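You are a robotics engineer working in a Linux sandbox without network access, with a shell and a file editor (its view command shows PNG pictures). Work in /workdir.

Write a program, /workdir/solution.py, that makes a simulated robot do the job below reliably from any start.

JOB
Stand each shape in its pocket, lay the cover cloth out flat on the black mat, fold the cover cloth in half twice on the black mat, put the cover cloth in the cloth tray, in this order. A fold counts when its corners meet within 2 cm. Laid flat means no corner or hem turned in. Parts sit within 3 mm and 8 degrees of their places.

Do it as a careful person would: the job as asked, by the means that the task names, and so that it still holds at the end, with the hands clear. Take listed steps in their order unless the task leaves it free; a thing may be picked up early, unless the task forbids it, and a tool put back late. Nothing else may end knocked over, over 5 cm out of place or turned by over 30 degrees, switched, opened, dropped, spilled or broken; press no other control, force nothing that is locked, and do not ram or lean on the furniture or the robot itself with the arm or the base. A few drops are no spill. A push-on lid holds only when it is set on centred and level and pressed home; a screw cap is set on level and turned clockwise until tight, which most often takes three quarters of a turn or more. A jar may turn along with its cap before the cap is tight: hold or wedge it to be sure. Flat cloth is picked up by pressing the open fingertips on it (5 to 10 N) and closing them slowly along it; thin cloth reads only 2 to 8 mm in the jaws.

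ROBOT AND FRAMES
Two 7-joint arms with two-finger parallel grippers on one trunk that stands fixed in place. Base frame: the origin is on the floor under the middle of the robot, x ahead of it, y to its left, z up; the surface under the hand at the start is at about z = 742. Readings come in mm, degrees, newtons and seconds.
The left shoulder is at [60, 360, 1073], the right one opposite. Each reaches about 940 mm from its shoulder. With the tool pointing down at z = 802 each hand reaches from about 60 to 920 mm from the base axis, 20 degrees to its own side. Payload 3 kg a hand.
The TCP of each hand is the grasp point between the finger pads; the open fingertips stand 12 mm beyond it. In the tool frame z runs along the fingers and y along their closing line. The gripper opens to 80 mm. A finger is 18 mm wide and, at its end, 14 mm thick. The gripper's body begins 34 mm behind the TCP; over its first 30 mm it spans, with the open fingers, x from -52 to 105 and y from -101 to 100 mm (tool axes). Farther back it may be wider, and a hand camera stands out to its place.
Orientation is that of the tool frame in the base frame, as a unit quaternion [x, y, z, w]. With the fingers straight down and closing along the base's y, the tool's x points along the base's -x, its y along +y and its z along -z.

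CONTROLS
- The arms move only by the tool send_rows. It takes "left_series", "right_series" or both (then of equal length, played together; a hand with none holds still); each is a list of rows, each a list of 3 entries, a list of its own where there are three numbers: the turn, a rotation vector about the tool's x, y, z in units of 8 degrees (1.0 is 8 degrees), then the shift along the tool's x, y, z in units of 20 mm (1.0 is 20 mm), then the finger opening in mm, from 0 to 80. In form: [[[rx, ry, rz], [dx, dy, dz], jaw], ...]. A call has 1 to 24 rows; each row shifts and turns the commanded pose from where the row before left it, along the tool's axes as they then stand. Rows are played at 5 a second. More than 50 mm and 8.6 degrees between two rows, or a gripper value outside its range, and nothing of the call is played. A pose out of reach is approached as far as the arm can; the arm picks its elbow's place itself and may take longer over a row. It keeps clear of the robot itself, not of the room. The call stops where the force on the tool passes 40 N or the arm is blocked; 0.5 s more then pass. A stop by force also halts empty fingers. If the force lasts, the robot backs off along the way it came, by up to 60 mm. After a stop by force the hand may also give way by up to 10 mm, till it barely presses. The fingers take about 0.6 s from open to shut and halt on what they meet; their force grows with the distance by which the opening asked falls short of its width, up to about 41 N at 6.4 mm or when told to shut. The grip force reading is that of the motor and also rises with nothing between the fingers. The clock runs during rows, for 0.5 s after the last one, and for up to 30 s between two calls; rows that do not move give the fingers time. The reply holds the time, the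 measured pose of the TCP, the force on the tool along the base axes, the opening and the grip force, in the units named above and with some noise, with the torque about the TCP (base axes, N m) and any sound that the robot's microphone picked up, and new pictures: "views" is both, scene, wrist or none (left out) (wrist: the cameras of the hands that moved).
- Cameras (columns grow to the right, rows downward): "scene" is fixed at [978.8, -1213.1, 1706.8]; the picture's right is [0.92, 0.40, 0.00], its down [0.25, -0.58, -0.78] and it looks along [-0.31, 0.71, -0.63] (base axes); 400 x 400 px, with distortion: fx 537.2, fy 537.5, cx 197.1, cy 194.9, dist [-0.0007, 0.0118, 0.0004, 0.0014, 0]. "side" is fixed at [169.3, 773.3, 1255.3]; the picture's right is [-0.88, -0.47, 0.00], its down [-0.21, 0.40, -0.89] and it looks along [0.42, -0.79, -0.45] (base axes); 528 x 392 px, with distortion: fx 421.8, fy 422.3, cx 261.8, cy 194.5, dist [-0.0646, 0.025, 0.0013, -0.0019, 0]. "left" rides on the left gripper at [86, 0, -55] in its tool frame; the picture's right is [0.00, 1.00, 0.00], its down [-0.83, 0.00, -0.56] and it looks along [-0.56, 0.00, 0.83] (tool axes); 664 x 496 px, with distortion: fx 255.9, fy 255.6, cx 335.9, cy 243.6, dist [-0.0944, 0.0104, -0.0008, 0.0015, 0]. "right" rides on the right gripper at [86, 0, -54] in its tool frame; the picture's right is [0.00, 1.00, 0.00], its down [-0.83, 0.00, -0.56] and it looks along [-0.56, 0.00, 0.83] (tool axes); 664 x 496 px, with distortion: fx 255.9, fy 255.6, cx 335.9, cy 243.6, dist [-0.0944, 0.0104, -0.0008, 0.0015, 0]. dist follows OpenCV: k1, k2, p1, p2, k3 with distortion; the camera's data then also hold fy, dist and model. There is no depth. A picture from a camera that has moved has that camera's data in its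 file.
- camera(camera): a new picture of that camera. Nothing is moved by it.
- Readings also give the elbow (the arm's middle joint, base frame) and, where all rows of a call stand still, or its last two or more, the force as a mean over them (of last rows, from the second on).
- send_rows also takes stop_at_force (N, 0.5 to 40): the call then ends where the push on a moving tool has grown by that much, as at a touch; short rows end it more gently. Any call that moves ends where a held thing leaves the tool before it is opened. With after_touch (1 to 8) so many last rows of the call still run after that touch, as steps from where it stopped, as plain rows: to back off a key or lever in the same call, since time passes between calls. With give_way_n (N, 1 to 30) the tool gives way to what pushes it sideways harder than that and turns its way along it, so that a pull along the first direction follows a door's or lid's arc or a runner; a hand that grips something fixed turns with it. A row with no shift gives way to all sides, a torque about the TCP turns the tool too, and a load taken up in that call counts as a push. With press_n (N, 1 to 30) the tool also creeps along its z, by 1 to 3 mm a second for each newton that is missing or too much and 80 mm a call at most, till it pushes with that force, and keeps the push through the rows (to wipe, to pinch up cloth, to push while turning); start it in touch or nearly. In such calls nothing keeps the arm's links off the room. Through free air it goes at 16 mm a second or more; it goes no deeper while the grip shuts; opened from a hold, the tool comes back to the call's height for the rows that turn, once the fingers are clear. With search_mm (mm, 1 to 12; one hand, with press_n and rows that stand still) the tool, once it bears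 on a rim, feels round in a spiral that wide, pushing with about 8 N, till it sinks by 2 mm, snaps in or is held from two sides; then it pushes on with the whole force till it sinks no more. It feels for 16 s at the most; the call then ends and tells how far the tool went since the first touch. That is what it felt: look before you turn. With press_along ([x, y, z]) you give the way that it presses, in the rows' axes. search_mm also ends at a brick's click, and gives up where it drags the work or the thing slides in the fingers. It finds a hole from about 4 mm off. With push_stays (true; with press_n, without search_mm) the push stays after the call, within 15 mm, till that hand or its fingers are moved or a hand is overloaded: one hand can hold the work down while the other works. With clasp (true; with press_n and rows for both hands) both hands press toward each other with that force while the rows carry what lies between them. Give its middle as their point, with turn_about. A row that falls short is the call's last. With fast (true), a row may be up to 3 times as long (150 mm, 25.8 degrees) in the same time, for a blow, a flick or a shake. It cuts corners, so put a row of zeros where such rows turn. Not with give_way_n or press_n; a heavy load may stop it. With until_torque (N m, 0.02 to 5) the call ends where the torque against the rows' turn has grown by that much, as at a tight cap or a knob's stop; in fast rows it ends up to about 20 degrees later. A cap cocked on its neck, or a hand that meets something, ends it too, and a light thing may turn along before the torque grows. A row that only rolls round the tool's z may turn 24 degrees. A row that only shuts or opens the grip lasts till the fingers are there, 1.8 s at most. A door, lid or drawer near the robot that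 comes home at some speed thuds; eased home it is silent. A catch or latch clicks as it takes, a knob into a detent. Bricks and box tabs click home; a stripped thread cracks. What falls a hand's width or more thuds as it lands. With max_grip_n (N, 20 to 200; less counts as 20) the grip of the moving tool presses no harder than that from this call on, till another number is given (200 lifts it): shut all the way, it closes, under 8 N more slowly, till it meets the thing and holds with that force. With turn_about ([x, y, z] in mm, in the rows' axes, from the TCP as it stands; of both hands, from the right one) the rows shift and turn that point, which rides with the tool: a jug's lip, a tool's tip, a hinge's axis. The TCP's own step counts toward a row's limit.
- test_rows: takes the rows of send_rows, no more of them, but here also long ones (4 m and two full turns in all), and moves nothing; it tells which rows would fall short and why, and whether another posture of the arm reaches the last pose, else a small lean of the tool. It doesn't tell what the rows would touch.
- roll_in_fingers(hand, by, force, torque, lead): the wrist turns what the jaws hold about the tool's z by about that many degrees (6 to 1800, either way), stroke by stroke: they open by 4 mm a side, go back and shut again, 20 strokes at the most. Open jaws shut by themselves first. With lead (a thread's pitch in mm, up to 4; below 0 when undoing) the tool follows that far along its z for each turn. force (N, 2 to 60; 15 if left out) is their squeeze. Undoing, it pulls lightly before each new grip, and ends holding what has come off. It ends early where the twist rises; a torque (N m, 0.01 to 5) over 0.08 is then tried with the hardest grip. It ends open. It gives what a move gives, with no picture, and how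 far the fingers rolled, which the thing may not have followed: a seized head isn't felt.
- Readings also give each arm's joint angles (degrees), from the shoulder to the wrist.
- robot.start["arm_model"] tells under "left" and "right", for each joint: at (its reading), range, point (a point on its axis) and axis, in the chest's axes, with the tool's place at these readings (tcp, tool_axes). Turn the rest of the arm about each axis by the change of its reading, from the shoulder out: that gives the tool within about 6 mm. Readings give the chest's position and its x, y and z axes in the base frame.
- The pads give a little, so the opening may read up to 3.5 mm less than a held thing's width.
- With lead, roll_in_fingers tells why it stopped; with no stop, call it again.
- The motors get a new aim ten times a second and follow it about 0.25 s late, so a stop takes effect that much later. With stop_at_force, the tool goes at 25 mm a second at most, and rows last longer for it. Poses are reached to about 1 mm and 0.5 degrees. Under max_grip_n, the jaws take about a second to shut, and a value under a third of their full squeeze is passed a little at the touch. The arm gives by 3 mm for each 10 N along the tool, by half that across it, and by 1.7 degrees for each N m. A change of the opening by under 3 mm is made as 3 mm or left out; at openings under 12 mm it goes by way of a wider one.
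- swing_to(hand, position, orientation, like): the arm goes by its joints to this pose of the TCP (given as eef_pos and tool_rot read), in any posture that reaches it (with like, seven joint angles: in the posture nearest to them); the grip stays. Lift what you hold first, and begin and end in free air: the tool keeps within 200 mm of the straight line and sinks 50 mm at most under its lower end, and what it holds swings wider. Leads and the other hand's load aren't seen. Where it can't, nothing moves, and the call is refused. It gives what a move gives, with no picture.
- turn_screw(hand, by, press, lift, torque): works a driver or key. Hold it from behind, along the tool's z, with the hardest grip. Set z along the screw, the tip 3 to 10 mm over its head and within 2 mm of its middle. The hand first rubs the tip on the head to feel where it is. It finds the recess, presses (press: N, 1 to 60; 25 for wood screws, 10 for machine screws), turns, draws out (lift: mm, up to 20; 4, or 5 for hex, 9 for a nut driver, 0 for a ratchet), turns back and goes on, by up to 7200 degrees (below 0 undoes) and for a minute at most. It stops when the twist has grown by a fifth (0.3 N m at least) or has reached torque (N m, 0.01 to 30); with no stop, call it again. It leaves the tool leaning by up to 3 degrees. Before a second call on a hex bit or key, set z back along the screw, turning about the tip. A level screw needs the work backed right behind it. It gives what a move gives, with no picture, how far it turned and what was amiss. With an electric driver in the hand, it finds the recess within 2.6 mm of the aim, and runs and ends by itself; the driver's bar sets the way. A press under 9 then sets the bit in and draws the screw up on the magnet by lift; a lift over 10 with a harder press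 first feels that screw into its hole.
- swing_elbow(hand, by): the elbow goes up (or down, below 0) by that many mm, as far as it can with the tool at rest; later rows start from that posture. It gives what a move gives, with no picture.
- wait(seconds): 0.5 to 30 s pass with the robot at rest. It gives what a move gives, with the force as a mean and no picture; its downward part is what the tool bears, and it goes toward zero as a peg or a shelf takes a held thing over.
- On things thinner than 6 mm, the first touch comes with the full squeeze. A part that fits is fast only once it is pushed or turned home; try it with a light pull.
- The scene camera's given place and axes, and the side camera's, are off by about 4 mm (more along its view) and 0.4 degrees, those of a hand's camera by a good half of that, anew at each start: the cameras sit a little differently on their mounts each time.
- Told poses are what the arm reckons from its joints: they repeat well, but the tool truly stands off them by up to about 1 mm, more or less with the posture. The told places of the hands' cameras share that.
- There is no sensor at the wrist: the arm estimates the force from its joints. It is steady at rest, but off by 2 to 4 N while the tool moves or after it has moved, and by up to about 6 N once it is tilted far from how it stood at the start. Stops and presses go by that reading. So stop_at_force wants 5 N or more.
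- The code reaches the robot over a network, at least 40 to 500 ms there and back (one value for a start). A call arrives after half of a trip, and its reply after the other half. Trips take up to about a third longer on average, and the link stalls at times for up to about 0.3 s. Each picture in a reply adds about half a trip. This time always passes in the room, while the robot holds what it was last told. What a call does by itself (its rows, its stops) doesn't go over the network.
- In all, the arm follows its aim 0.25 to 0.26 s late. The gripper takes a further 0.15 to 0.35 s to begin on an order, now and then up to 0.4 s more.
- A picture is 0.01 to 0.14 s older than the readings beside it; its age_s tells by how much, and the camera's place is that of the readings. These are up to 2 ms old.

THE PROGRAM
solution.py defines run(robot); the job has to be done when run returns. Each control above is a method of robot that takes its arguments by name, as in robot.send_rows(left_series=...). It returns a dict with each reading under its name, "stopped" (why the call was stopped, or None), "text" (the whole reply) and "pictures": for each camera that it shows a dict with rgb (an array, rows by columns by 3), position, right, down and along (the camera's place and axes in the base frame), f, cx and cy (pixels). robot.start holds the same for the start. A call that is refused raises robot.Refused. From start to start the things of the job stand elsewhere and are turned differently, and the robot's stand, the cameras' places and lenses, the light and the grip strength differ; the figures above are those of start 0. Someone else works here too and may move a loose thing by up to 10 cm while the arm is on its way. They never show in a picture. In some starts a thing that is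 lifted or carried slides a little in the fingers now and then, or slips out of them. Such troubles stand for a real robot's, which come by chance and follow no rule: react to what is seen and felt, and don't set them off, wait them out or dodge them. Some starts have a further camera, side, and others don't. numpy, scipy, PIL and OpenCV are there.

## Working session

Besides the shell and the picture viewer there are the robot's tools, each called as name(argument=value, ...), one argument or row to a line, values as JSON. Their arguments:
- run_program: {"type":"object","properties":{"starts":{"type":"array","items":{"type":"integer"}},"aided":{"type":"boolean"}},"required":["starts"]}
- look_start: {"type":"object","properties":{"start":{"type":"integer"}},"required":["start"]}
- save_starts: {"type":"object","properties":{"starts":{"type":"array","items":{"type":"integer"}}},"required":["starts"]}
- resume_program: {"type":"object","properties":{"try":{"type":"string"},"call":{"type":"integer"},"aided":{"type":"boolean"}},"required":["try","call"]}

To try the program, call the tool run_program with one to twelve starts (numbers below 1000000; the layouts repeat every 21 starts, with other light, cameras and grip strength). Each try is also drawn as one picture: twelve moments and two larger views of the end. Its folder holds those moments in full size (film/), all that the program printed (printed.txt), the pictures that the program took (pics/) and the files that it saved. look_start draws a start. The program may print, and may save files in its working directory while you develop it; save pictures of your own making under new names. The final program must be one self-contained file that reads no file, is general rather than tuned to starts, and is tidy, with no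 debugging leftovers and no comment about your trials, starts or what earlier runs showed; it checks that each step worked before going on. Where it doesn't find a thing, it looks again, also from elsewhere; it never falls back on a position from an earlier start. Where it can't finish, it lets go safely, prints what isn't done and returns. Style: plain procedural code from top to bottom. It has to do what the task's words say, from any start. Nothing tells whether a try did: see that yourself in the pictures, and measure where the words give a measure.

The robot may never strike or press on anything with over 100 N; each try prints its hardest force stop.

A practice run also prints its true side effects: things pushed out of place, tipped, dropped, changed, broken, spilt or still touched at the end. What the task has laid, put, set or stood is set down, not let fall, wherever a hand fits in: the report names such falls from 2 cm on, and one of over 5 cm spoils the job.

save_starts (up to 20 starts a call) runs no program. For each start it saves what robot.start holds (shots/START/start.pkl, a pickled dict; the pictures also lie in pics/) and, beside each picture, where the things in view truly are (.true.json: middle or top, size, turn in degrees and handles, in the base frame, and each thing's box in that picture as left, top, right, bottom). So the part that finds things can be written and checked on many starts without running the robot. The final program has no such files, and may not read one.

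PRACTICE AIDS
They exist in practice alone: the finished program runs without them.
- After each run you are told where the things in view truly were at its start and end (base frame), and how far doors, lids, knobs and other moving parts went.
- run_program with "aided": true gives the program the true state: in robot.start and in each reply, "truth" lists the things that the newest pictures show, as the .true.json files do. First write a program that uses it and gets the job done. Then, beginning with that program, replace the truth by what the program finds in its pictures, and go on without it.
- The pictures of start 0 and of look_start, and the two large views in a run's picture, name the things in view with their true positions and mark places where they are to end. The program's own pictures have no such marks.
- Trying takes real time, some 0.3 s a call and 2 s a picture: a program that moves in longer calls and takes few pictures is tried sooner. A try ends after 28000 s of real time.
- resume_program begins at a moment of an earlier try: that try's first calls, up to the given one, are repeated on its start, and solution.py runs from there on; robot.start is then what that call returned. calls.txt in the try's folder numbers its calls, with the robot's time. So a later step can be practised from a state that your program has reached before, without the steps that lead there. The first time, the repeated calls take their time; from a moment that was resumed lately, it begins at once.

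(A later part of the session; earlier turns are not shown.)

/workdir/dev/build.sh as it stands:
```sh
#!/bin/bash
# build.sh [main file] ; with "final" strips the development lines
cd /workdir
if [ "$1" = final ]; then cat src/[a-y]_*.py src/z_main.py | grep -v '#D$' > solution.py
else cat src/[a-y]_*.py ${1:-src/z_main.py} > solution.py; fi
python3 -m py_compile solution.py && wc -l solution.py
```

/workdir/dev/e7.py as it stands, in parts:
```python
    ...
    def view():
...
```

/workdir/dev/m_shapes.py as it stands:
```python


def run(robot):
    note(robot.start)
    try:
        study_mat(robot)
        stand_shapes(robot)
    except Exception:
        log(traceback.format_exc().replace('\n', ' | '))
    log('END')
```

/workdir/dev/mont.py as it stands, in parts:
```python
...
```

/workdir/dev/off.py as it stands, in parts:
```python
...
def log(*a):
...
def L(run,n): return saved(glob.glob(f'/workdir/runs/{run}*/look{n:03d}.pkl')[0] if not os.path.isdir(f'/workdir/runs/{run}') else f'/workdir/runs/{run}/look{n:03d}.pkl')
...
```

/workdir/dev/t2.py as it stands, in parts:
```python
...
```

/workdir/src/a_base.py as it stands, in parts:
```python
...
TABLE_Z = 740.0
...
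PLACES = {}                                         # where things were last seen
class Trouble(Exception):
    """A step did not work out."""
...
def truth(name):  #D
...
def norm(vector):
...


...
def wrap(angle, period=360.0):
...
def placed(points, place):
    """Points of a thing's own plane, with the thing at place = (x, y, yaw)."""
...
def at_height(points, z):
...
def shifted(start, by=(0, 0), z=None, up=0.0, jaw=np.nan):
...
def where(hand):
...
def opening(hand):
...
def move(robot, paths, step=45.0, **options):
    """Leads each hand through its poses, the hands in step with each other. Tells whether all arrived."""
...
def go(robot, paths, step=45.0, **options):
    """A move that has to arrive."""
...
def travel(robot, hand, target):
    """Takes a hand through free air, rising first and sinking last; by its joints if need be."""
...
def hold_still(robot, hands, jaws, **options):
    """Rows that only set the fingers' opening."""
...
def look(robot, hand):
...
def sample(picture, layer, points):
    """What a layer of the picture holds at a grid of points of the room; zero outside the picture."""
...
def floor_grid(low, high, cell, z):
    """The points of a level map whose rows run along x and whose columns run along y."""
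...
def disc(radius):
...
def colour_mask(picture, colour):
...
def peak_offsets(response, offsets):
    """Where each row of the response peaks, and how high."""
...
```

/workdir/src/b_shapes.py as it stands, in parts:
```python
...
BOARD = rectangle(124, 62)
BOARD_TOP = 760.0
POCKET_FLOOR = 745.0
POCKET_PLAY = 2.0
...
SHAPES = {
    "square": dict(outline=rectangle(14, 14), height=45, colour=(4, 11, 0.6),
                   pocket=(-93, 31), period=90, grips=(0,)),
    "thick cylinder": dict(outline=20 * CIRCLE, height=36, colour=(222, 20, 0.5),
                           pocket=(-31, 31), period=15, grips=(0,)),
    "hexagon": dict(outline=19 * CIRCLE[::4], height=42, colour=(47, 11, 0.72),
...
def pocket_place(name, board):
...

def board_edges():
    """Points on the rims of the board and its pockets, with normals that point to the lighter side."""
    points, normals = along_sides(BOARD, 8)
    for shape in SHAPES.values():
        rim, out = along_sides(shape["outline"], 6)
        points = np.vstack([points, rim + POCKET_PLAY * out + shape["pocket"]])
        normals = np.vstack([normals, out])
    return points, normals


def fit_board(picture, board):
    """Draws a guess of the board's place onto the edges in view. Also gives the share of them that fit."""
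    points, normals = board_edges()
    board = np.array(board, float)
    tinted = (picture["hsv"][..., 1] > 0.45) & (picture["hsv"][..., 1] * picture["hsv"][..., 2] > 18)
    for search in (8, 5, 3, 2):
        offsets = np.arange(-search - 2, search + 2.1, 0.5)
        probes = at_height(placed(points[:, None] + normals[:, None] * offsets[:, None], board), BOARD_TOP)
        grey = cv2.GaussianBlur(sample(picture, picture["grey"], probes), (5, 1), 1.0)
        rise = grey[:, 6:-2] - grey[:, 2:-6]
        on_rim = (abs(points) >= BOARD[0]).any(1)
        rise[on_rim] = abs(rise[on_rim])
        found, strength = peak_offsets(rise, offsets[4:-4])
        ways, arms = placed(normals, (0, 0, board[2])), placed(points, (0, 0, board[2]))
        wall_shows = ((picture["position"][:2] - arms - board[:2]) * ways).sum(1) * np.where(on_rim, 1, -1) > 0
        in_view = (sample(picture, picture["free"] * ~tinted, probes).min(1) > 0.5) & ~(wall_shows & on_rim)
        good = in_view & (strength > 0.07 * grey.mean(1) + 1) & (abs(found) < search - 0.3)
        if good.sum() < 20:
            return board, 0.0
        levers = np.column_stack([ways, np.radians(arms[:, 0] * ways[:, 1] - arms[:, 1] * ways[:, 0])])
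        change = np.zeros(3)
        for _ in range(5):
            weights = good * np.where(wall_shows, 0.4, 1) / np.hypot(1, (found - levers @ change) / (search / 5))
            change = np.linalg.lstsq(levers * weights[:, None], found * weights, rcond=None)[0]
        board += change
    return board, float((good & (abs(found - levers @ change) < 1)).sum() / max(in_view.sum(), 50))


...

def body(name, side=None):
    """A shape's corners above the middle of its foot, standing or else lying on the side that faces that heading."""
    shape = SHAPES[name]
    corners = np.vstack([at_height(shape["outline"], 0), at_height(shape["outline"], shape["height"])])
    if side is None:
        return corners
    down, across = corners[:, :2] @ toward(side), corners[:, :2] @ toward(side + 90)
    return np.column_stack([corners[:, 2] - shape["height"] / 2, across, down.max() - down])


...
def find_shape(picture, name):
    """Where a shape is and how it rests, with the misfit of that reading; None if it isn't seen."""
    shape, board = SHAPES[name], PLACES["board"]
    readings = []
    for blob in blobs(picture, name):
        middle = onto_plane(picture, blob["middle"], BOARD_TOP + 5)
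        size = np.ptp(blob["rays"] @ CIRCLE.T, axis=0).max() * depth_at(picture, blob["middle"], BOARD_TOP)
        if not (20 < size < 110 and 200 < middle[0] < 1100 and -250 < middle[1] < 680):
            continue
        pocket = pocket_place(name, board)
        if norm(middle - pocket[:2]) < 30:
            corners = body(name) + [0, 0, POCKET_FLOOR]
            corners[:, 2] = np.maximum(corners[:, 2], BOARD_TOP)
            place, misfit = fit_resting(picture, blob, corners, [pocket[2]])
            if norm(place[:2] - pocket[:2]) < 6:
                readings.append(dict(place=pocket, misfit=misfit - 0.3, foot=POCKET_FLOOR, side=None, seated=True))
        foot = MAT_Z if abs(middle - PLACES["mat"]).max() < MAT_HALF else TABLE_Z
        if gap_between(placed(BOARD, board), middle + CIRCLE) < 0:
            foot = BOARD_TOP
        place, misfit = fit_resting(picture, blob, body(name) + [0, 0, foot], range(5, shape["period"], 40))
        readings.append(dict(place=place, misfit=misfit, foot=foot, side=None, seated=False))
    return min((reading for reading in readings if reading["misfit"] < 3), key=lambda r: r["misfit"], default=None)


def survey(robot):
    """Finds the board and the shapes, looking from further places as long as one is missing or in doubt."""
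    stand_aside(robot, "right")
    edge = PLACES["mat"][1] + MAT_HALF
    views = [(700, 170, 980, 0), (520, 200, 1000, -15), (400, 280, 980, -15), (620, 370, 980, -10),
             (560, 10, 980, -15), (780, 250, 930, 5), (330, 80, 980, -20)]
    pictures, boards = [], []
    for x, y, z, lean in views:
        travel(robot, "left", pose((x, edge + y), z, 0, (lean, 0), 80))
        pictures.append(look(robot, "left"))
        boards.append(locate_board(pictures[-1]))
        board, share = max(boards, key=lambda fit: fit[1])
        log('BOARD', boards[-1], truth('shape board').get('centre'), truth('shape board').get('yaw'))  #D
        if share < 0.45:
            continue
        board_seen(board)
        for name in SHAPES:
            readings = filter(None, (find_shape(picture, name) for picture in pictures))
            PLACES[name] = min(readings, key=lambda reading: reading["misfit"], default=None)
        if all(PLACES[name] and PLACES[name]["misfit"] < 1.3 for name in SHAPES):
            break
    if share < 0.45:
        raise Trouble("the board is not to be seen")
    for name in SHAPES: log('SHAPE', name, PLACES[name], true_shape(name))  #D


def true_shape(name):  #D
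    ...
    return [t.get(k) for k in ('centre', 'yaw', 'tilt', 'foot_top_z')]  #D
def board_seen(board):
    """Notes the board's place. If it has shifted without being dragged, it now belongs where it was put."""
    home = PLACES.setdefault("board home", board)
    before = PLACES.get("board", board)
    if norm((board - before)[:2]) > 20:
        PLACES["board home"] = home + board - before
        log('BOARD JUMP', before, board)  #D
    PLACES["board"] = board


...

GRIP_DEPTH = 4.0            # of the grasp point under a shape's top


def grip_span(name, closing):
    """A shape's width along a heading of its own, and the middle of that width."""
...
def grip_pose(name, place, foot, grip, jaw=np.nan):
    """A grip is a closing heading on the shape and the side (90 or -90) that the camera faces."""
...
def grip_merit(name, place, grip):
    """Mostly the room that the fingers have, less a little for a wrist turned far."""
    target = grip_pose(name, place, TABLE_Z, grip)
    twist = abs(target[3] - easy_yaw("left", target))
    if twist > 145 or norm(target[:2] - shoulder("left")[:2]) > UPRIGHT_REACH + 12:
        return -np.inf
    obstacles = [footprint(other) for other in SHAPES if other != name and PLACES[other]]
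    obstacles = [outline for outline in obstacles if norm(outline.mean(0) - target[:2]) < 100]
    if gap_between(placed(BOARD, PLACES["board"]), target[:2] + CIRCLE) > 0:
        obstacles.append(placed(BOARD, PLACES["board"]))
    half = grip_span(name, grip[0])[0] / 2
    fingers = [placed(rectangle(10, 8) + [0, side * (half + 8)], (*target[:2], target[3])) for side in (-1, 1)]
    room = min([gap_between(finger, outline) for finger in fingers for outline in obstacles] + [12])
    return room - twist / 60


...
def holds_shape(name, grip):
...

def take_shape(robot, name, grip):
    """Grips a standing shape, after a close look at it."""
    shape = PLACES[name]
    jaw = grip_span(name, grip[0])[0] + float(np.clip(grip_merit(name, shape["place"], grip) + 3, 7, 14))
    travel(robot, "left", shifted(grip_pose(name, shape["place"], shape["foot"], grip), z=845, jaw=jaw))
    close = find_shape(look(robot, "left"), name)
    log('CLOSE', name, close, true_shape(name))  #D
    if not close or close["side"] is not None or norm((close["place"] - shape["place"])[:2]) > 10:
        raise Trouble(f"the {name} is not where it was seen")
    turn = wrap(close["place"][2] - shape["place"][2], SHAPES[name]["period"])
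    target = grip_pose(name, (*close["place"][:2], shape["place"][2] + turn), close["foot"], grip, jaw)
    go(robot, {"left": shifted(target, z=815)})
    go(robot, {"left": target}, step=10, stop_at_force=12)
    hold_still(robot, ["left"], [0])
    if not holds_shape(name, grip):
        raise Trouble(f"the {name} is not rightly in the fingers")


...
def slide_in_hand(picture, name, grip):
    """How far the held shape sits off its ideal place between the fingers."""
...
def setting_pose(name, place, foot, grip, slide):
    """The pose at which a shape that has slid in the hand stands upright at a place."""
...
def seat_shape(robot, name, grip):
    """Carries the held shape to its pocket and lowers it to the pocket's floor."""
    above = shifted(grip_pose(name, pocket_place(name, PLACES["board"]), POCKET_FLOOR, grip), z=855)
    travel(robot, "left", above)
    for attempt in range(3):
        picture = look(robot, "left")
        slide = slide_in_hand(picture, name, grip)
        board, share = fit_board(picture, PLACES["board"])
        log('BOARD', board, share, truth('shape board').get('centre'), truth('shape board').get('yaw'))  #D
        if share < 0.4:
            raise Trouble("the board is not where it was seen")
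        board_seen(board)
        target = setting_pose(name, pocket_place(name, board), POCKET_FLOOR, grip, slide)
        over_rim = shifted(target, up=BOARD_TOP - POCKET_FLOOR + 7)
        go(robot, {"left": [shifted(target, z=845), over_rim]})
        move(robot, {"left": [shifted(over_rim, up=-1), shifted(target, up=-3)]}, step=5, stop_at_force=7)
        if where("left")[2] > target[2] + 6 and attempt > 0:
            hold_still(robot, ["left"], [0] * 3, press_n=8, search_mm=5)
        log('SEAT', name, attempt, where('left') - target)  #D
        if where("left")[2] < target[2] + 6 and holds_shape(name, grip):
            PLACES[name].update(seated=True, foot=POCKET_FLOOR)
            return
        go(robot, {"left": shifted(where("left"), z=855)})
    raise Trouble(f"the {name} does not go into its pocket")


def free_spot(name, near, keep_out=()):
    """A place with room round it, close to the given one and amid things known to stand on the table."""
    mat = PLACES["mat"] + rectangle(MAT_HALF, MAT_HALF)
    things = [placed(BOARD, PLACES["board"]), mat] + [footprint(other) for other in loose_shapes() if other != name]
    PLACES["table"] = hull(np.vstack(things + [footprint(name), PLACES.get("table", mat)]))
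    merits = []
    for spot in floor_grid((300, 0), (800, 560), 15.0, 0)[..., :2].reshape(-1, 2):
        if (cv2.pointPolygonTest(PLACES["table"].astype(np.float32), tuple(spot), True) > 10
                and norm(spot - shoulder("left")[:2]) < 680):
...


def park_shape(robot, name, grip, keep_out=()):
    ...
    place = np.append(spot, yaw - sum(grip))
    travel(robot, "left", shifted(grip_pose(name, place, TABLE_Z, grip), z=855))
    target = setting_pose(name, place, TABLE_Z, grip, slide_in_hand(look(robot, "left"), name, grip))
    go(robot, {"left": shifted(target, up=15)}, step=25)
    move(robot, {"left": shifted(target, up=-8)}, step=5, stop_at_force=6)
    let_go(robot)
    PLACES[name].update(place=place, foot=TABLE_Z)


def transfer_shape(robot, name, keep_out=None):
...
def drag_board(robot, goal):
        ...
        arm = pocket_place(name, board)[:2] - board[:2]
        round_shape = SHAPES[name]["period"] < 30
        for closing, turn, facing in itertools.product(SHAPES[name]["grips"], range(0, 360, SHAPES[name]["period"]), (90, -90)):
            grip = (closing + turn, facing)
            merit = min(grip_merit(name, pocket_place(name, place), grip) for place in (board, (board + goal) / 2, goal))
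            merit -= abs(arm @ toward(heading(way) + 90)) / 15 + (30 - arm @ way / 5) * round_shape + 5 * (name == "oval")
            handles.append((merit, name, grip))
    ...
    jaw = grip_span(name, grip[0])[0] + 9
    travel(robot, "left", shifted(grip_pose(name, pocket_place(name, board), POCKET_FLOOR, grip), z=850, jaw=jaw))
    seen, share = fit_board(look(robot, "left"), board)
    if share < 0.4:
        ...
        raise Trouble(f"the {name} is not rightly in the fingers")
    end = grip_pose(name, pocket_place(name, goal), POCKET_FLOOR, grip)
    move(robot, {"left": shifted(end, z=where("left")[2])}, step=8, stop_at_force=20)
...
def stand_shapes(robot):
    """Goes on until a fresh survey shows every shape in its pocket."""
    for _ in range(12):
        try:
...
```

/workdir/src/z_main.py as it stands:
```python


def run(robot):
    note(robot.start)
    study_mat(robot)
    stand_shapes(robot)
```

View /workdir/out/m1.png

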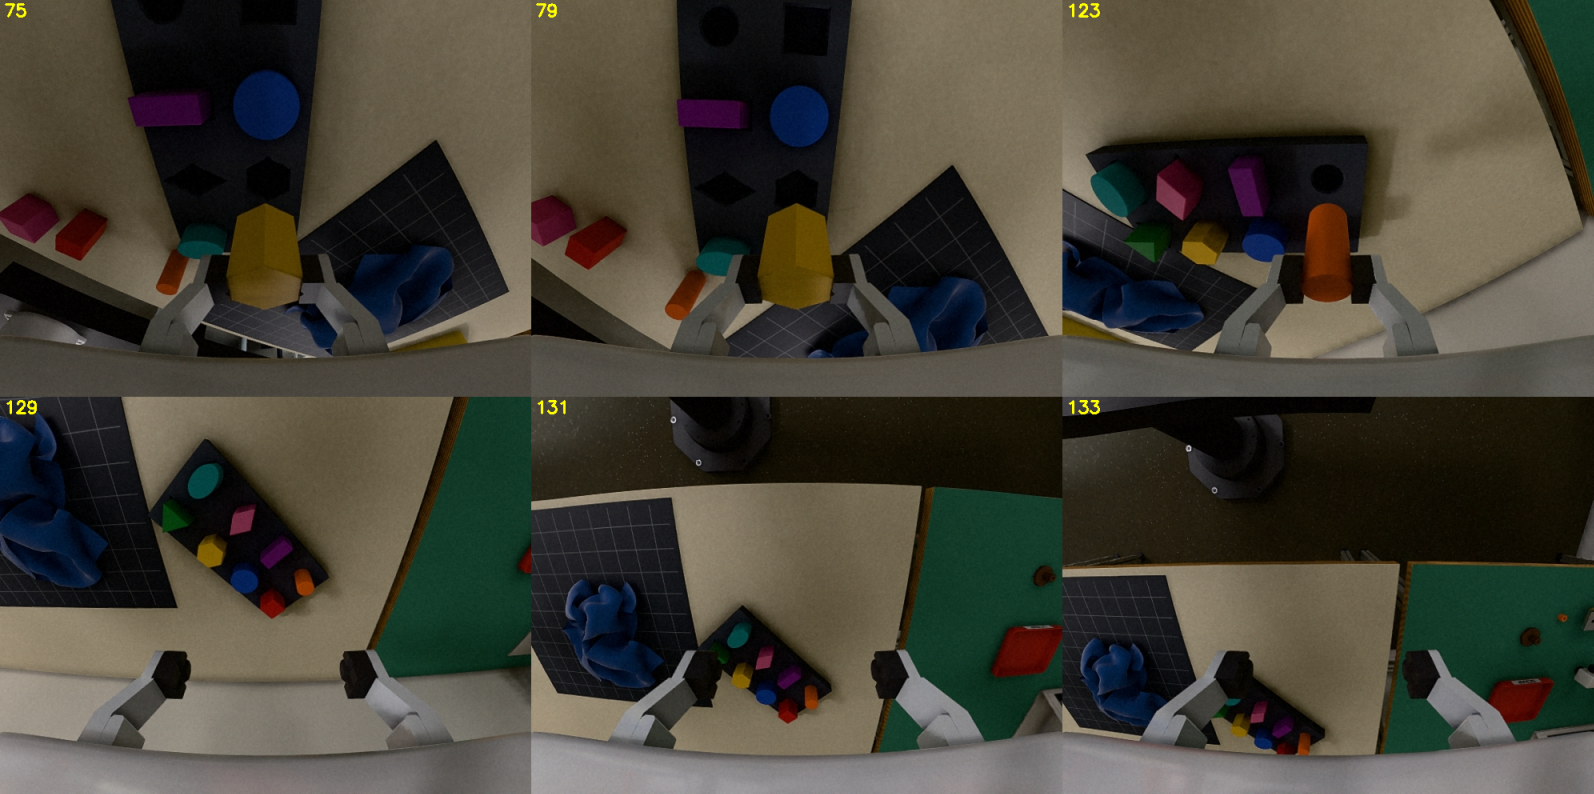

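```bash
cd /workdir && tail -2 runs/030_start5/log.txt | head -1 | rev | cut -c1-400 | rev; python3 - <<'EOF'
b=open('src/b_shapes.py').read()
b=b.replace('POCKET_FLOOR = 745.0','POCKET_FLOOR = 746.0')
i=b.index('def fit_board'); j=b.index('def body(')
b=b[:i]+'''def tinted(picture):
    hsv = picture["hsv"]
    return (hsv[..., 1] > np.where(abs(hsv[..., 0] - 45) < 20, 0.7, 0.45)) & (hsv[..., 1] * hsv[..., 2] > 16)


def fit_board(picture, board):
    """Draws a guess of the board's place onto the edges in view. Also gives the share of them that fit."""
    points, normals = board_edges()
    on_rim = (abs(points) >= BOARD[0]).any(1)
    plain = picture["free"] * ~tinted(picture)
    board = np.array(board, float)
    for search in (8, 5, 3, 2):
        ways, arms = placed(normals, (0, 0, board[2])), placed(points, (0, 0, board[2]))
        wall_shows = ((picture["position"][:2] - arms - board[:2]) * ways).sum(1) * np.where(on_rim, 1, -1) > 0
        offsets = np.arange(-search - 2, search + 2.1, 0.5)
        probes = at_height(placed(points[:, None] + normals[:, None] * offsets[:, None], board), BOARD_TOP)
        probes[on_rim & wall_shows, :, 2] = TABLE_Z
        grey = cv2.GaussianBlur(sample(picture, picture["grey"], probes), (5, 1), 1.0)
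        rise = grey[:, 6:-2] - grey[:, 2:-6]
        rise[on_rim] = abs(rise[on_rim])
        found, strength = peak_offsets(rise, offsets[4:-4])
        in_view = sample(picture, plain, probes).min(1) > 0.5
        good = in_view & (strength > 0.07 * grey.mean(1) + 1) & (abs(found) < search - 0.3)
        if good.sum() < 20:
            return board, 0.0
        levers = np.column_stack([ways, np.radians(arms[:, 0] * ways[:, 1] - arms[:, 1] * ways[:, 0])])
        change = np.zeros(3)
        for _ in range(5):
            weights = good * np.where(wall_shows, 0.5, 1) / np.hypot(1, (found - levers @ change) / (search / 5))
            change = np.linalg.lstsq(levers * weights[:, None], found * weights, rcond=None)[0]
        board += change
    return board, float((good & (abs(found - levers @ change) < 1.2)).sum() / max(in_view.sum(), 50))


def locate_board(picture):
    """Searches a picture for eight pockets, each either dark or filled by its own shape."""
    cell = 3.0
    grid = floor_grid((250, -150), (1120, 650), cell, BOARD_TOP)
    grey = cv2.medianBlur(sample(picture, np.where(picture["free"], picture["grey"], 255), grid), 3)
    grey[grey == 0] = 255
    covered = cv2.dilate(cv2.medianBlur(sample(picture, tinted(picture), grid), 3), disc(1)) > 0.5
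    filled = cv2.morphologyEx(grey * ~covered, cv2.MORPH_CLOSE, disc(9))
    dark = (grey < 0.75 * filled) & (filled < 0.55 * np.percentile(picture["grey"], 85)) & ~covered
    signs = []
    for shape in SHAPES.values():
        top = at_height(grid[..., :2], POCKET_FLOOR + shape["height"] - 8)
        sign = np.maximum(dark, 1.5 * sample(picture, colour_mask(picture, shape["colour"]), top))
        signs.append(cv2.GaussianBlur(sign, (0, 0), 2.5) - cv2.GaussianBlur(sign, (0, 0), 9))
    guesses = []
    for yaw in range(0, 360, 4):
        score = 0
        for name, sign in zip(SHAPES, signs):
            row, column = pocket_place(name, (0, 0, yaw))[:2] / cell
            score = score + cv2.warpAffine(sign, np.array([[1, 0, -column], [0, 1, -row]]), sign.shape[::-1])
        guesses.append((score.max(), *grid[np.unravel_index(score.argmax(), score.shape)][:2], yaw))
    best = max(guesses)
    flipped = max(guess for guess in guesses if abs(wrap(guess[3] - best[3])) > 160)
    fits = [(fit_board(picture, guess[1:]), guess[0]) for guess in (best, flipped)]
    return max(fits, key=lambda fit: fit[0][1] + fit[1] / 8)[0]


'''+b[j:]
b=b.replace('''readings.append(dict(place=pocket, misfit=misfit - 0.3,''','''readings.append(dict(place=place, misfit=misfit - 0.3,''')
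i=b.index('def take_shape'); j=b.index('def free_spot')
b=b[:i]+'''def track_board(picture):
    board, share = fit_board(picture, PLACES["board"])
    log('BOARD', board, '%.2f' % share, truth('shape board').get('centre'), truth('shape board').get('yaw'))  #D
    if share < 0.5:
        raise Trouble("the board is not where it was seen")
    PLACES["board"] = board
    return board


def close_on_shape(robot, name, grip, target):
    go(robot, {"left": shifted(target, z=815, jaw=target[6])})
    go(robot, {"left": target}, step=10, stop_at_force=12)
    hold_still(robot, ["left"], [0])
    if not holds_shape(name, grip):
        raise Trouble(f"the {name} is not rightly in the fingers")


def take_shape(robot, name, grip):
    """Grips a standing shape, after a close look at it."""
    shape = PLACES[name]
    jaw = grip_span(name, grip[0])[0] + float(np.clip(grip_merit(name, shape["place"], grip) + 3, 7, 14))
    travel(robot, "left", shifted(grip_pose(name, shape["place"], shape["foot"], grip), z=CARRY_Z, jaw=jaw))
    close = find_shape(look(robot, "left"), name)
    log('CLOSE', name, close, true_shape(name))  #D
    if not close or close["side"] is not None or norm((close["place"] - shape["place"])[:2]) > 10:
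        raise Trouble(f"the {name} is not where it was seen")
    turn = wrap(close["place"][2] - shape["place"][2], SHAPES[name]["period"])
    close_on_shape(robot, name, grip, grip_pose(name, (*close["place"][:2], shape["place"][2] + turn), close["foot"], grip, jaw))


def let_go(robot, by=8):
    hold_still(robot, ["left"], [min(opening("left") + by, 80)] * 2)
    go(robot, {"left": shifted(where("left"), z=CARRY_Z)})


def seat_shape(robot, name, grip):
    """Carries the held shape to its pocket and lowers it to the pocket's floor, feeling for the way in if need be."""
    travel(robot, "left", shifted(grip_pose(name, pocket_place(name, PLACES["board"]), POCKET_FLOOR, grip), z=CARRY_Z))
    target = grip_pose(name, pocket_place(name, track_board(look(robot, "left"))), POCKET_FLOOR, grip)
    if not holds_shape(name, grip):
        raise Trouble(f"the {name} has left the fingers")
    over_rim = shifted(target, up=BOARD_TOP - POCKET_FLOOR + 14)
    go(robot, {"left": [shifted(target, z=CARRY_Z - 5), over_rim]})
    move(robot, {"left": [shifted(over_rim, up=-4), shifted(target, up=-4)]}, step=5, stop_at_force=7)
    log('SEAT', name, (where('left') - target)[:6], true_shape(name))  #D
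    if where("left")[2] > target[2] + 2:
        hold_still(robot, ["left"], [0] * 3, press_n=8, search_mm=5)
        log('SEARCHED', name, (where('left') - target)[:6])  #D
    if where("left")[2] > target[2] + 7 or not holds_shape(name, grip):
        raise Trouble(f"the {name} does not go into its pocket")


def centre_shape(robot, name, grip):
    """Checks from above that a shape stands in its pocket, and sets it right if it stands askew there."""
    for _ in range(2):
        picture = look(robot, "left")
        pocket = pocket_place(name, track_board(picture))
        shape = find_shape(picture, name)
        if not (shape and shape["seated"]):
            raise Trouble(f"the {name} is not seen in its pocket")
        PLACES[name] = shape
        miss = shape["place"] - pocket
        miss[2] = 0 if is_round(name) else wrap(miss[2], SHAPES[name]["period"])
        log('CENTRE', name, miss, '%.2f' % shape['misfit'], 'true', true_miss(name))  #D
        if norm(miss[:2]) < 1.9 and abs(miss[2]) < 4.5:
            return
        close_on_shape(robot, name, grip, grip_pose(name, pocket + miss, POCKET_FLOOR, grip))
        target = grip_pose(name, pocket, POCKET_FLOOR, grip)
        move(robot, {"left": [shifted(where("left"), up=2), shifted(target, up=2), target]}, stop_at_force=10)
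        let_go(robot)


'''+b[j:]
b=b.replace('''    travel(robot, "left", shifted(grip_pose(name, place, TABLE_Z, grip), z=855))
    target = setting_pose(name, place, TABLE_Z, grip, slide_in_hand(look(robot, "left"), name, grip))
    go(robot, {"left": shifted(target, up=15)}, step=25)
    move(robot, {"left": shifted(target, up=-8)}, step=5, stop_at_force=6)
''','''    target = grip_pose(name, place, TABLE_Z, grip)
    travel(robot, "left", shifted(target, z=CARRY_Z))
    go(robot, {"left": shifted(target, up=20)}, step=25)
    move(robot, {"left": shifted(target, up=-8)}, step=5, stop_at_force=10)
''')
b=b.replace('''        raise
    let_go(robot)
''','''        raise
    let_go(robot)
    centre_shape(robot, name, leave)
''')
b=b.replace('''        round_shape = SHAPES[name]["period"] < 30
''','').replace('* round_shape','* is_round(name)')
b=b.replace('''def board_edges''','''def is_round(name):
    return SHAPES[name]["period"] < 30


def board_edges''')
i=b.index('    seen, share = fit_board(look(robot, "left"), board)'); j=b.index('    end = grip_pose(name, pocket_place(name, goal)')
b=b[:i]+'''    start = grip_pose(name, pocket_place(name, track_board(look(robot, "left"))), POCKET_FLOOR, grip)
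    close_on_shape(robot, name, grip, shifted(start, z=BOARD_TOP + 19))
'''+b[j:]
b=b.replace('z=850, jaw=jaw))','z=CARRY_Z, jaw=jaw))')
b=b.replace('''    if share < 0.4:
        raise Trouble("the board is not where it was dragged")
    PLACES["board"] = board
''','''    if share < 0.5:
        raise Trouble("the board is not where it was dragged")
    PLACES["board"] = board
    centre_shape(robot, name, grip)
''')
b=b.replace('''GRIP_DEPTH = 4.0            # of the grasp point under a shape's top
''','''GRIP_DEPTH = 5.0            # of the grasp point under a shape's top
CARRY_Z = 850.0
''')
b=b.replace('''def board_seen(board):''','''def true_miss(name):  #D
    t, s = truth('shape board'), true_shape(name)  #D
    if not t or not s[0]: return None  #D
    m = np.array([*s[0][:2], s[1]]) - pocket_place(name, np.array([*t['centre'][:2], t['yaw']]))  #D
    return np.array([*m[:2], wrap(m[2], SHAPES[name]['period']), s[2], s[3][0]])  #D
def board_seen(board):''')
b=b.replace('share < 0.45','share < 0.55')
b=b.replace('''    views = [(700, 170, 980, 0), (520, 200, 1000, -15), (400, 280, 980, -15), (620, 370, 980, -10),
             (560, 10, 980, -15), (780, 250, 930, 5), (330, 80, 980, -20)]''','''    views = [(700, 170, 980, 0), (480, 200, 980, 0), (380, 280, 950, 0), (620, 370, 980, 0),
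             (560, 10, 980, 0), (780, 250, 930, 5), (330, 80, 950, 0)]''')
open('src/b_shapes.py','w').write(b)
EOF
cat > dev/t5.py <<'EOF'
exec(open('/workdir/dev/off.py').read())
for n in [18,20,27,49,75,91,107,123,129,131,133,135,137,139,141,255,257,259,261,263,265,267,269,282]:
    p=L('030',n); t=time.time(); b,s=locate_board(p); print(n,b,'%.2f'%s, '%.2f'%(time.time()-t))
EOF
python3 dev/t5.py; python3 dev/t2.py | cut -c1-45
```

```text
18 [725.1 285.7 222.4] 0.93 0.37
20 [724.  286.2 222.3] 0.86 0.35
27 [725.5 285.3 222.3] 0.89 0.35
49 [725.4 285.9 222.4] 0.85 0.33
75 [724.8 284.9 222.3] 0.87 0.33
91 [725.3 286.4 222.3] 0.78 0.35
107 [725.6 284.8 222.1] 0.78 0.33
123 [727.3 286.1 217.9] 0.33 0.33
129 [725.2 287.  222.5] 0.90 0.38
131 [716.1 290.7 216.8] 0.18 0.39
133 [736. 285. 224.] 0.00 0.41
135 [725.3 287.7 222.5] 0.85 0.35
137 [724.4 286.9 222.5] 0.92 0.36
139 [725.7 286.  222.4] 0.60 0.36
141 [700. 288. 224.] 0.00 0.33
255 [725.4 286.6 222.5] 0.96 0.34
257 [724.9 286.9 222.5] 0.92 0.35
259 [733. 288. 224.] 0.00 0.33
261 [725.6 290.5 224.6] 0.46 0.34
263 [724.8 286.9 222.5] 0.92 0.34
265 [725.3 286.5 222.5] 0.62 0.34
267 [703. 288. 224.] 0.00 0.29
269 [724.9 286.4 222.4] 0.84 0.33
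282 [725.1 286.4 222.5] 0.98 0.32
0 [ 1.1 -0.1] [ 2.2 -0.2] -0.0 0.81  | 2 2 m0
1 [-0.5 -1.1] [-1.2 -0.7] -0.4 0.92  | 1 -0 m
2 [ 1.9 -2.1] [ 2.9 -1.7] 0.3 0.91  | 4 1 m0.
3 [-2.1 -1.3] [-0.8 -1.5] -0.6 0.76  | 4 -5 m
4 [1.2 1.2] [1.6 1.8] 0.4 0.85  | 3 2 m0.7 | 
5 [ 0.5 -0.9] [-0.3 -0.8] 0.3 0.89  | 1 1 m0.
6 [-0.3 -1.5] [ 0.8 -0.8] -0.3 0.85  | 2 -0 m
7 [ 1.2 -1.6] [ 1.9 -0.8] 0.3 0.87  | 2 1 m0.
8 [-2.9 -1.4] [-4.5 -1. ] 0.1 0.84  | 2 1 m0.
9 [ 0.5 -1.2] [ 0.3 -0.9] 0.3 0.87  | 1 0 m0.
10 [-1.4  0.9] [ -4.1 -67.1] 179.7 0.25  | 1 
11 [-1.6 -2.3] [-1.9 -1.1] 0.3 0.87  | 3 -1 m
12 [ 3.  -2.8] [ 3.6 -2.9] -0.6 0.84  | 7 -7 
13 [ 1.1 -0.4] [-0.6 -0.5] 0.4 0.89  | 0 -1 m
14 [-1.5 -1.6] [-0.9 -2.1] 0.2 0.90  | 2 1 m0
15 [-1.6 -1. ] [-1.3 -1.2] 0.3 0.84  | 1 3 m0
16 [-1.7 -2.4] [-1.3 -1.9] 0.0 0.91  | 108 -5
17 [-2.1 -0.7] [-2.9 -0.7] 0.4 0.84  | 1 2 m1
18 [-2.1  0.3] [-1.8  0.4] -0.0 0.87  | 2 -1 
19 [-2.2 -1.1] [-2.  1.] 0.0 0.80  | 2 -0 m0.
20 [ 0.7 -1. ] [ 0.9 -0.3] 0.6 0.83  | 1 -5 m
0.06720304489135742 0.3865025043487549 0.6753bash: rev: command not found
bash: rev: command not found
```

```bash
cd /workdir && tail -2 runs/030_start5/log.txt | head -1 | tail -c 500; sed -i 's/for _ in range(12):/for _ in range(8):/' src/b_shapes.py; dev/build.sh dev/m_shapes.py
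```

```text
 476.6  725 #306 Traceback (most recent call last): |   File "solution.py", line 942, in run |     stand_shapes(robot) |     ~~~~~~~~~~~~^^^^^^^ |   File "solution.py", line 935, in stand_shapes |     raise Trouble("not all shapes are in their pockets with the board in its place") | <run_path>.Trouble: not all shapes are in their pockets with the board in its place | 
947 solution.py
```

run_program(
  starts=[0,1,16,10],
  aided=true,
)

```text
start 0: the program ran to its end; ended at 439 s after 275 calls; force stops 0; side effects: none; picture: runs/031_start0/film.png
truly, at the start (base frame, mm): shape board middle [741.0, 105.0, 751.0], turned -60.0 degrees; square prism middle [500.0, 380.0, 762.0], turned 132.0 degrees; thick cylinder middle [572.0, 217.0, 758.0], turned 169.0 degrees; hexagonal prism middle [534.0, 96.0, 761.0], turned 65.0 degrees; triangular prism middle [684.0, 389.0, 760.0], turned 170.0 degrees; thin cylinder middle [472.0, 102.0, 765.0], turned -111.0 degrees; flat slab middle [515.0, 281.0, 758.0], turned -95.0 degrees; diamond prism middle [464.0, -1.0, 762.0], turned -75.0 degrees; oval prism middle [473.0, 220.0, 759.0], turned 159.0 degrees; cover cloth middle [594.0, -132.0, 762.0], its own corners [[491.0, -52.0, 745.0], [531.0, -189.0, 743.0], [580.0, -170.0, 776.0], [683.0, -46.0, 750.0]], 29% lying open; black mat top [630.0, -170.0, 742.0], turned -90.0 degrees; cloth tray top [631.0, -571.0, 744.0], turned -85.0 degrees
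truly, at the end (base frame, mm): shape board middle [735.0, 140.0, 751.0], turned -46.0 degrees; square prism middle [648.0, 312.0, 762.0], turned 134.0 degrees; thick cylinder middle [735.0, 183.0, 765.0], turned 179.0 degrees; hexagonal prism middle [778.0, 138.0, 768.0], turned 73.0 degrees; triangular prism middle [823.0, 89.0, 768.0], turned -166.0 degrees; thin cylinder middle [648.0, 185.0, 772.0], turned -74.0 degrees; flat slab middle [691.0, 142.0, 765.0], turned 133.0 degrees; diamond prism middle [734.0, 98.0, 768.0], turned -46.0 degrees; oval prism middle [777.0, 52.0, 767.0], turned 135.0 degrees; cover cloth middle [594.0, -132.0, 762.0], its own corners [[491.0, -52.0, 745.0], [531.0, -189.0, 743.0], [580.0, -170.0, 776.0], [683.0, -46.0, 750.0]], 29% lying open; black mat top [630.0, -170.0, 742.0], turned -90.0 degrees; cloth tray top [631.0, -571.0, 744.0], turned -85.0 degrees; cloth tray middle [631.0, -571.0, 757.0], turned -85.0 degrees
Looking again: the diamond does not go into its pocket
Looking again: the board is not where it was dragged
Looking again: the square is not seen in its pocket
Looking again: the square does not go into its pocket
Looking again: the square is not seen in its pocket
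Looking again: the square does not go into its pocket

start 1: the program ran to its end; ended at 407 s after 267 calls; force stops 0; side effects: none; picture: runs/031_start1/film.png
truly, at the start (base frame, mm): shape board middle [876.0, 182.0, 750.0], turned -151.0 degrees; square prism middle [659.0, 365.0, 762.0], turned 83.0 degrees; thick cylinder middle [511.0, 91.0, 758.0], turned -86.0 degrees; hexagonal prism middle [580.0, 108.0, 761.0], turned -123.0 degrees; triangular prism middle [564.0, 367.0, 760.0], turned -61.0 degrees; thin cylinder middle [609.0, 238.0, 765.0], turned -160.0 degrees; flat slab middle [659.0, 160.0, 758.0], turned -115.0 degrees; diamond prism middle [519.0, 246.0, 760.0], turned -91.0 degrees; oval prism middle [666.0, 245.0, 759.0], turned 172.0 degrees; cover cloth middle [682.0, -222.0, 762.0], its own corners [[623.0, -106.0, 745.0], [589.0, -262.0, 743.0], [719.0, -285.0, 788.0], [757.0, -219.0, 743.0]], 29% lying open; black mat top [680.0, -170.0, 742.0], turned -90.0 degrees; cloth tray top [641.0, -596.0, 744.0], turned -108.0 degrees; cloth tray middle [641.0, -596.0, 757.0], turned -108.0 degrees
truly, at the end (base frame, mm): shape board middle [871.0, 194.0, 750.0], turned -146.0 degrees; square prism middle [965.0, 223.0, 768.0], turned 34.0 degrees; thick cylinder middle [914.0, 187.0, 764.0], turned -66.0 degrees; hexagonal prism middle [864.0, 151.0, 767.0], turned -145.0 degrees; triangular prism middle [813.0, 121.0, 766.0], turned -25.0 degrees; thin cylinder middle [930.0, 273.0, 771.0], turned -161.0 degrees; flat slab middle [879.0, 239.0, 764.0], turned -145.0 degrees; diamond prism middle [827.0, 202.0, 766.0], turned -145.0 degrees; oval prism middle [777.0, 168.0, 765.0], turned -145.0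 degrees; cover cloth middle [682.0, -222.0, 762.0], its own corners [[623.0, -106.0, 745.0], [589.0, -262.0, 743.0], [719.0, -285.0, 788.0], [757.0, -219.0, 743.0]], 29% lying open; black mat top [680.0, -170.0, 742.0], turned -90.0 degrees; cloth tray top [641.0, -596.0, 744.0], turned -108.0 degrees; cloth tray middle [641.0, -596.0, 757.0], turned -108.0 degrees
Looking again: a hand did not get to its place

start 16: the program ran to its end; ended at 620 s after 312 calls; force stops 0; side effects: none; picture: runs/031_start16/film.png
truly, at the start (base frame, mm): shape board middle [573.0, 254.0, 750.0], turned -174.0 degrees; square prism middle [300.0, 334.0, 762.0], turned -48.0 degrees; thick cylinder middle [328.0, 443.0, 758.0], turned -38.0 degrees; hexagonal prism middle [380.0, 338.0, 761.0], turned -101.0 degrees; triangular prism middle [483.0, 479.0, 760.0], turned 155.0 degrees; thin cylinder middle [289.0, 256.0, 765.0], turned -95.0 degrees; flat slab middle [315.0, 200.0, 758.0], turned -112.0 degrees; diamond prism middle [373.0, 261.0, 760.0], turned -113.0 degrees; oval prism middle [545.0, 416.0, 759.0], turned -58.0 degrees; cover cloth middle [481.0, -91.0, 761.0], its own corners [[381.0, 17.0, 743.0], [420.0, -133.0, 743.0], [511.0, -112.0, 789.0], [568.0, -6.0, 743.0]], 28% lying open; black mat top [480.0, -70.0, 742.0], turned -90.0 degrees; cloth tray top [555.0, -467.0, 744.0], turned -99.0 degrees; cloth tray middle [555.0, -467.0, 757.0], turned -99.0 degrees
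truly, at the end (base frame, mm): shape board middle [572.0, 252.0, 750.0], turned -174.0 degrees; square prism middle [668.0, 226.0, 769.0], turned -84.0 degrees; thick cylinder middle [606.0, 225.0, 764.0], turned -66.0 degrees; hexagonal prism middle [544.0, 217.0, 767.0], turned -115.0 degrees; triangular prism middle [477.0, 214.0, 766.0], turned 66.0 degrees; thin cylinder middle [300.0, 255.0, 765.0], turned -82.0 degrees; flat slab middle [598.0, 286.0, 764.0], turned -174.0 degrees; diamond prism middle [538.0, 279.0, 766.0], turned -175.0 degrees; oval prism middle [476.0, 273.0, 765.0], turned -177.0 degrees; cover cloth middle [481.0, -91.0, 761.0], its own corners [[381.0, 17.0, 743.0], [420.0, -133.0, 743.0], [511.0, -112.0, 789.0], [568.0, -6.0, 743.0]], 28% lying open; black mat top [480.0, -70.0, 742.0], turned -90.0 degrees; cloth tray top [555.0, -467.0, 744.0], turned -99.0 degrees; cloth tray middle [555.0, -467.0, 757.0], turned -99.0 degrees
Looking again: a hand did not get to its place
Looking again: the triangle is not rightly in the fingers
Looking again: a hand cannot get to its place
Looking again: the square has left the fingers
Looking again: the square is not rightly in the fingers
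Looking again: the square is not rightly in the fingers
Looking again: the square is not seen in its pocket
Looking again: a hand cannot get to its place

start 10: the program ran to its end; ended at 258 s after 161 calls; force stops 0; side effects: none; picture: runs/031_start10/film.png
truly, at the start (base frame, mm): shape board middle [717.0, 381.0, 750.0], turned 87.0 degrees; square prism middle [552.0, 249.0, 762.0], turned -32.0 degrees; thick cylinder middle [409.0, 282.0, 758.0], turned -133.0 degrees; hexagonal prism middle [594.0, 314.0, 761.0], turned -158.0 degrees; triangular prism middle [430.0, 370.0, 760.0], turned -165.0 degrees; thin cylinder middle [506.0, 491.0, 765.0], turned 116.0 degrees; flat slab middle [615.0, 215.0, 758.0], turned 167.0 degrees; diamond prism middle [490.0, 183.0, 760.0], turned 64.0 degrees; oval prism middle [536.0, 409.0, 759.0], turned 4.0 degrees; cover cloth middle [564.0, -75.0, 762.0], its own corners [[487.0, 4.0, 743.0], [483.0, -103.0, 744.0], [565.0, -98.0, 793.0], [671.0, -4.0, 745.0]], 29% lying open; black mat top [580.0, -70.0, 742.0], turned -90.0 degrees; cloth tray top [559.0, -477.0, 744.0], turned -71.0 degrees
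truly, at the end (base frame, mm): shape board middle [715.0, 377.0, 750.0], turned 87.0 degrees; square prism middle [679.0, 284.0, 768.0], turned -93.0 degrees; thick cylinder middle [683.0, 347.0, 764.0], turned -111.0 degrees; hexagonal prism middle [686.0, 409.0, 767.0], turned -153.0 degrees; triangular prism middle [692.0, 465.0, 766.0], turned -153.0 degrees; thin cylinder middle [742.0, 282.0, 771.0], turned 92.0 degrees; flat slab middle [744.0, 345.0, 764.0], turned -92.0 degrees; diamond prism middle [748.0, 406.0, 766.0], turned 88.0 degrees; oval prism middle [752.0, 468.0, 765.0], turned 87.0 degrees; cover cloth middle [564.0, -75.0, 762.0], its own corners [[487.0, 4.0, 743.0], [483.0, -103.0, 744.0], [565.0, -98.0, 793.0], [671.0, -4.0, 745.0]], 29% lying open; black mat top [580.0, -70.0, 742.0], turned -90.0 degrees; cloth tray top [559.0, -477.0, 744.0], turned -71.0 degrees; cloth tray middle [559.0, -477.0, 757.0], turned -71.0 degrees
```

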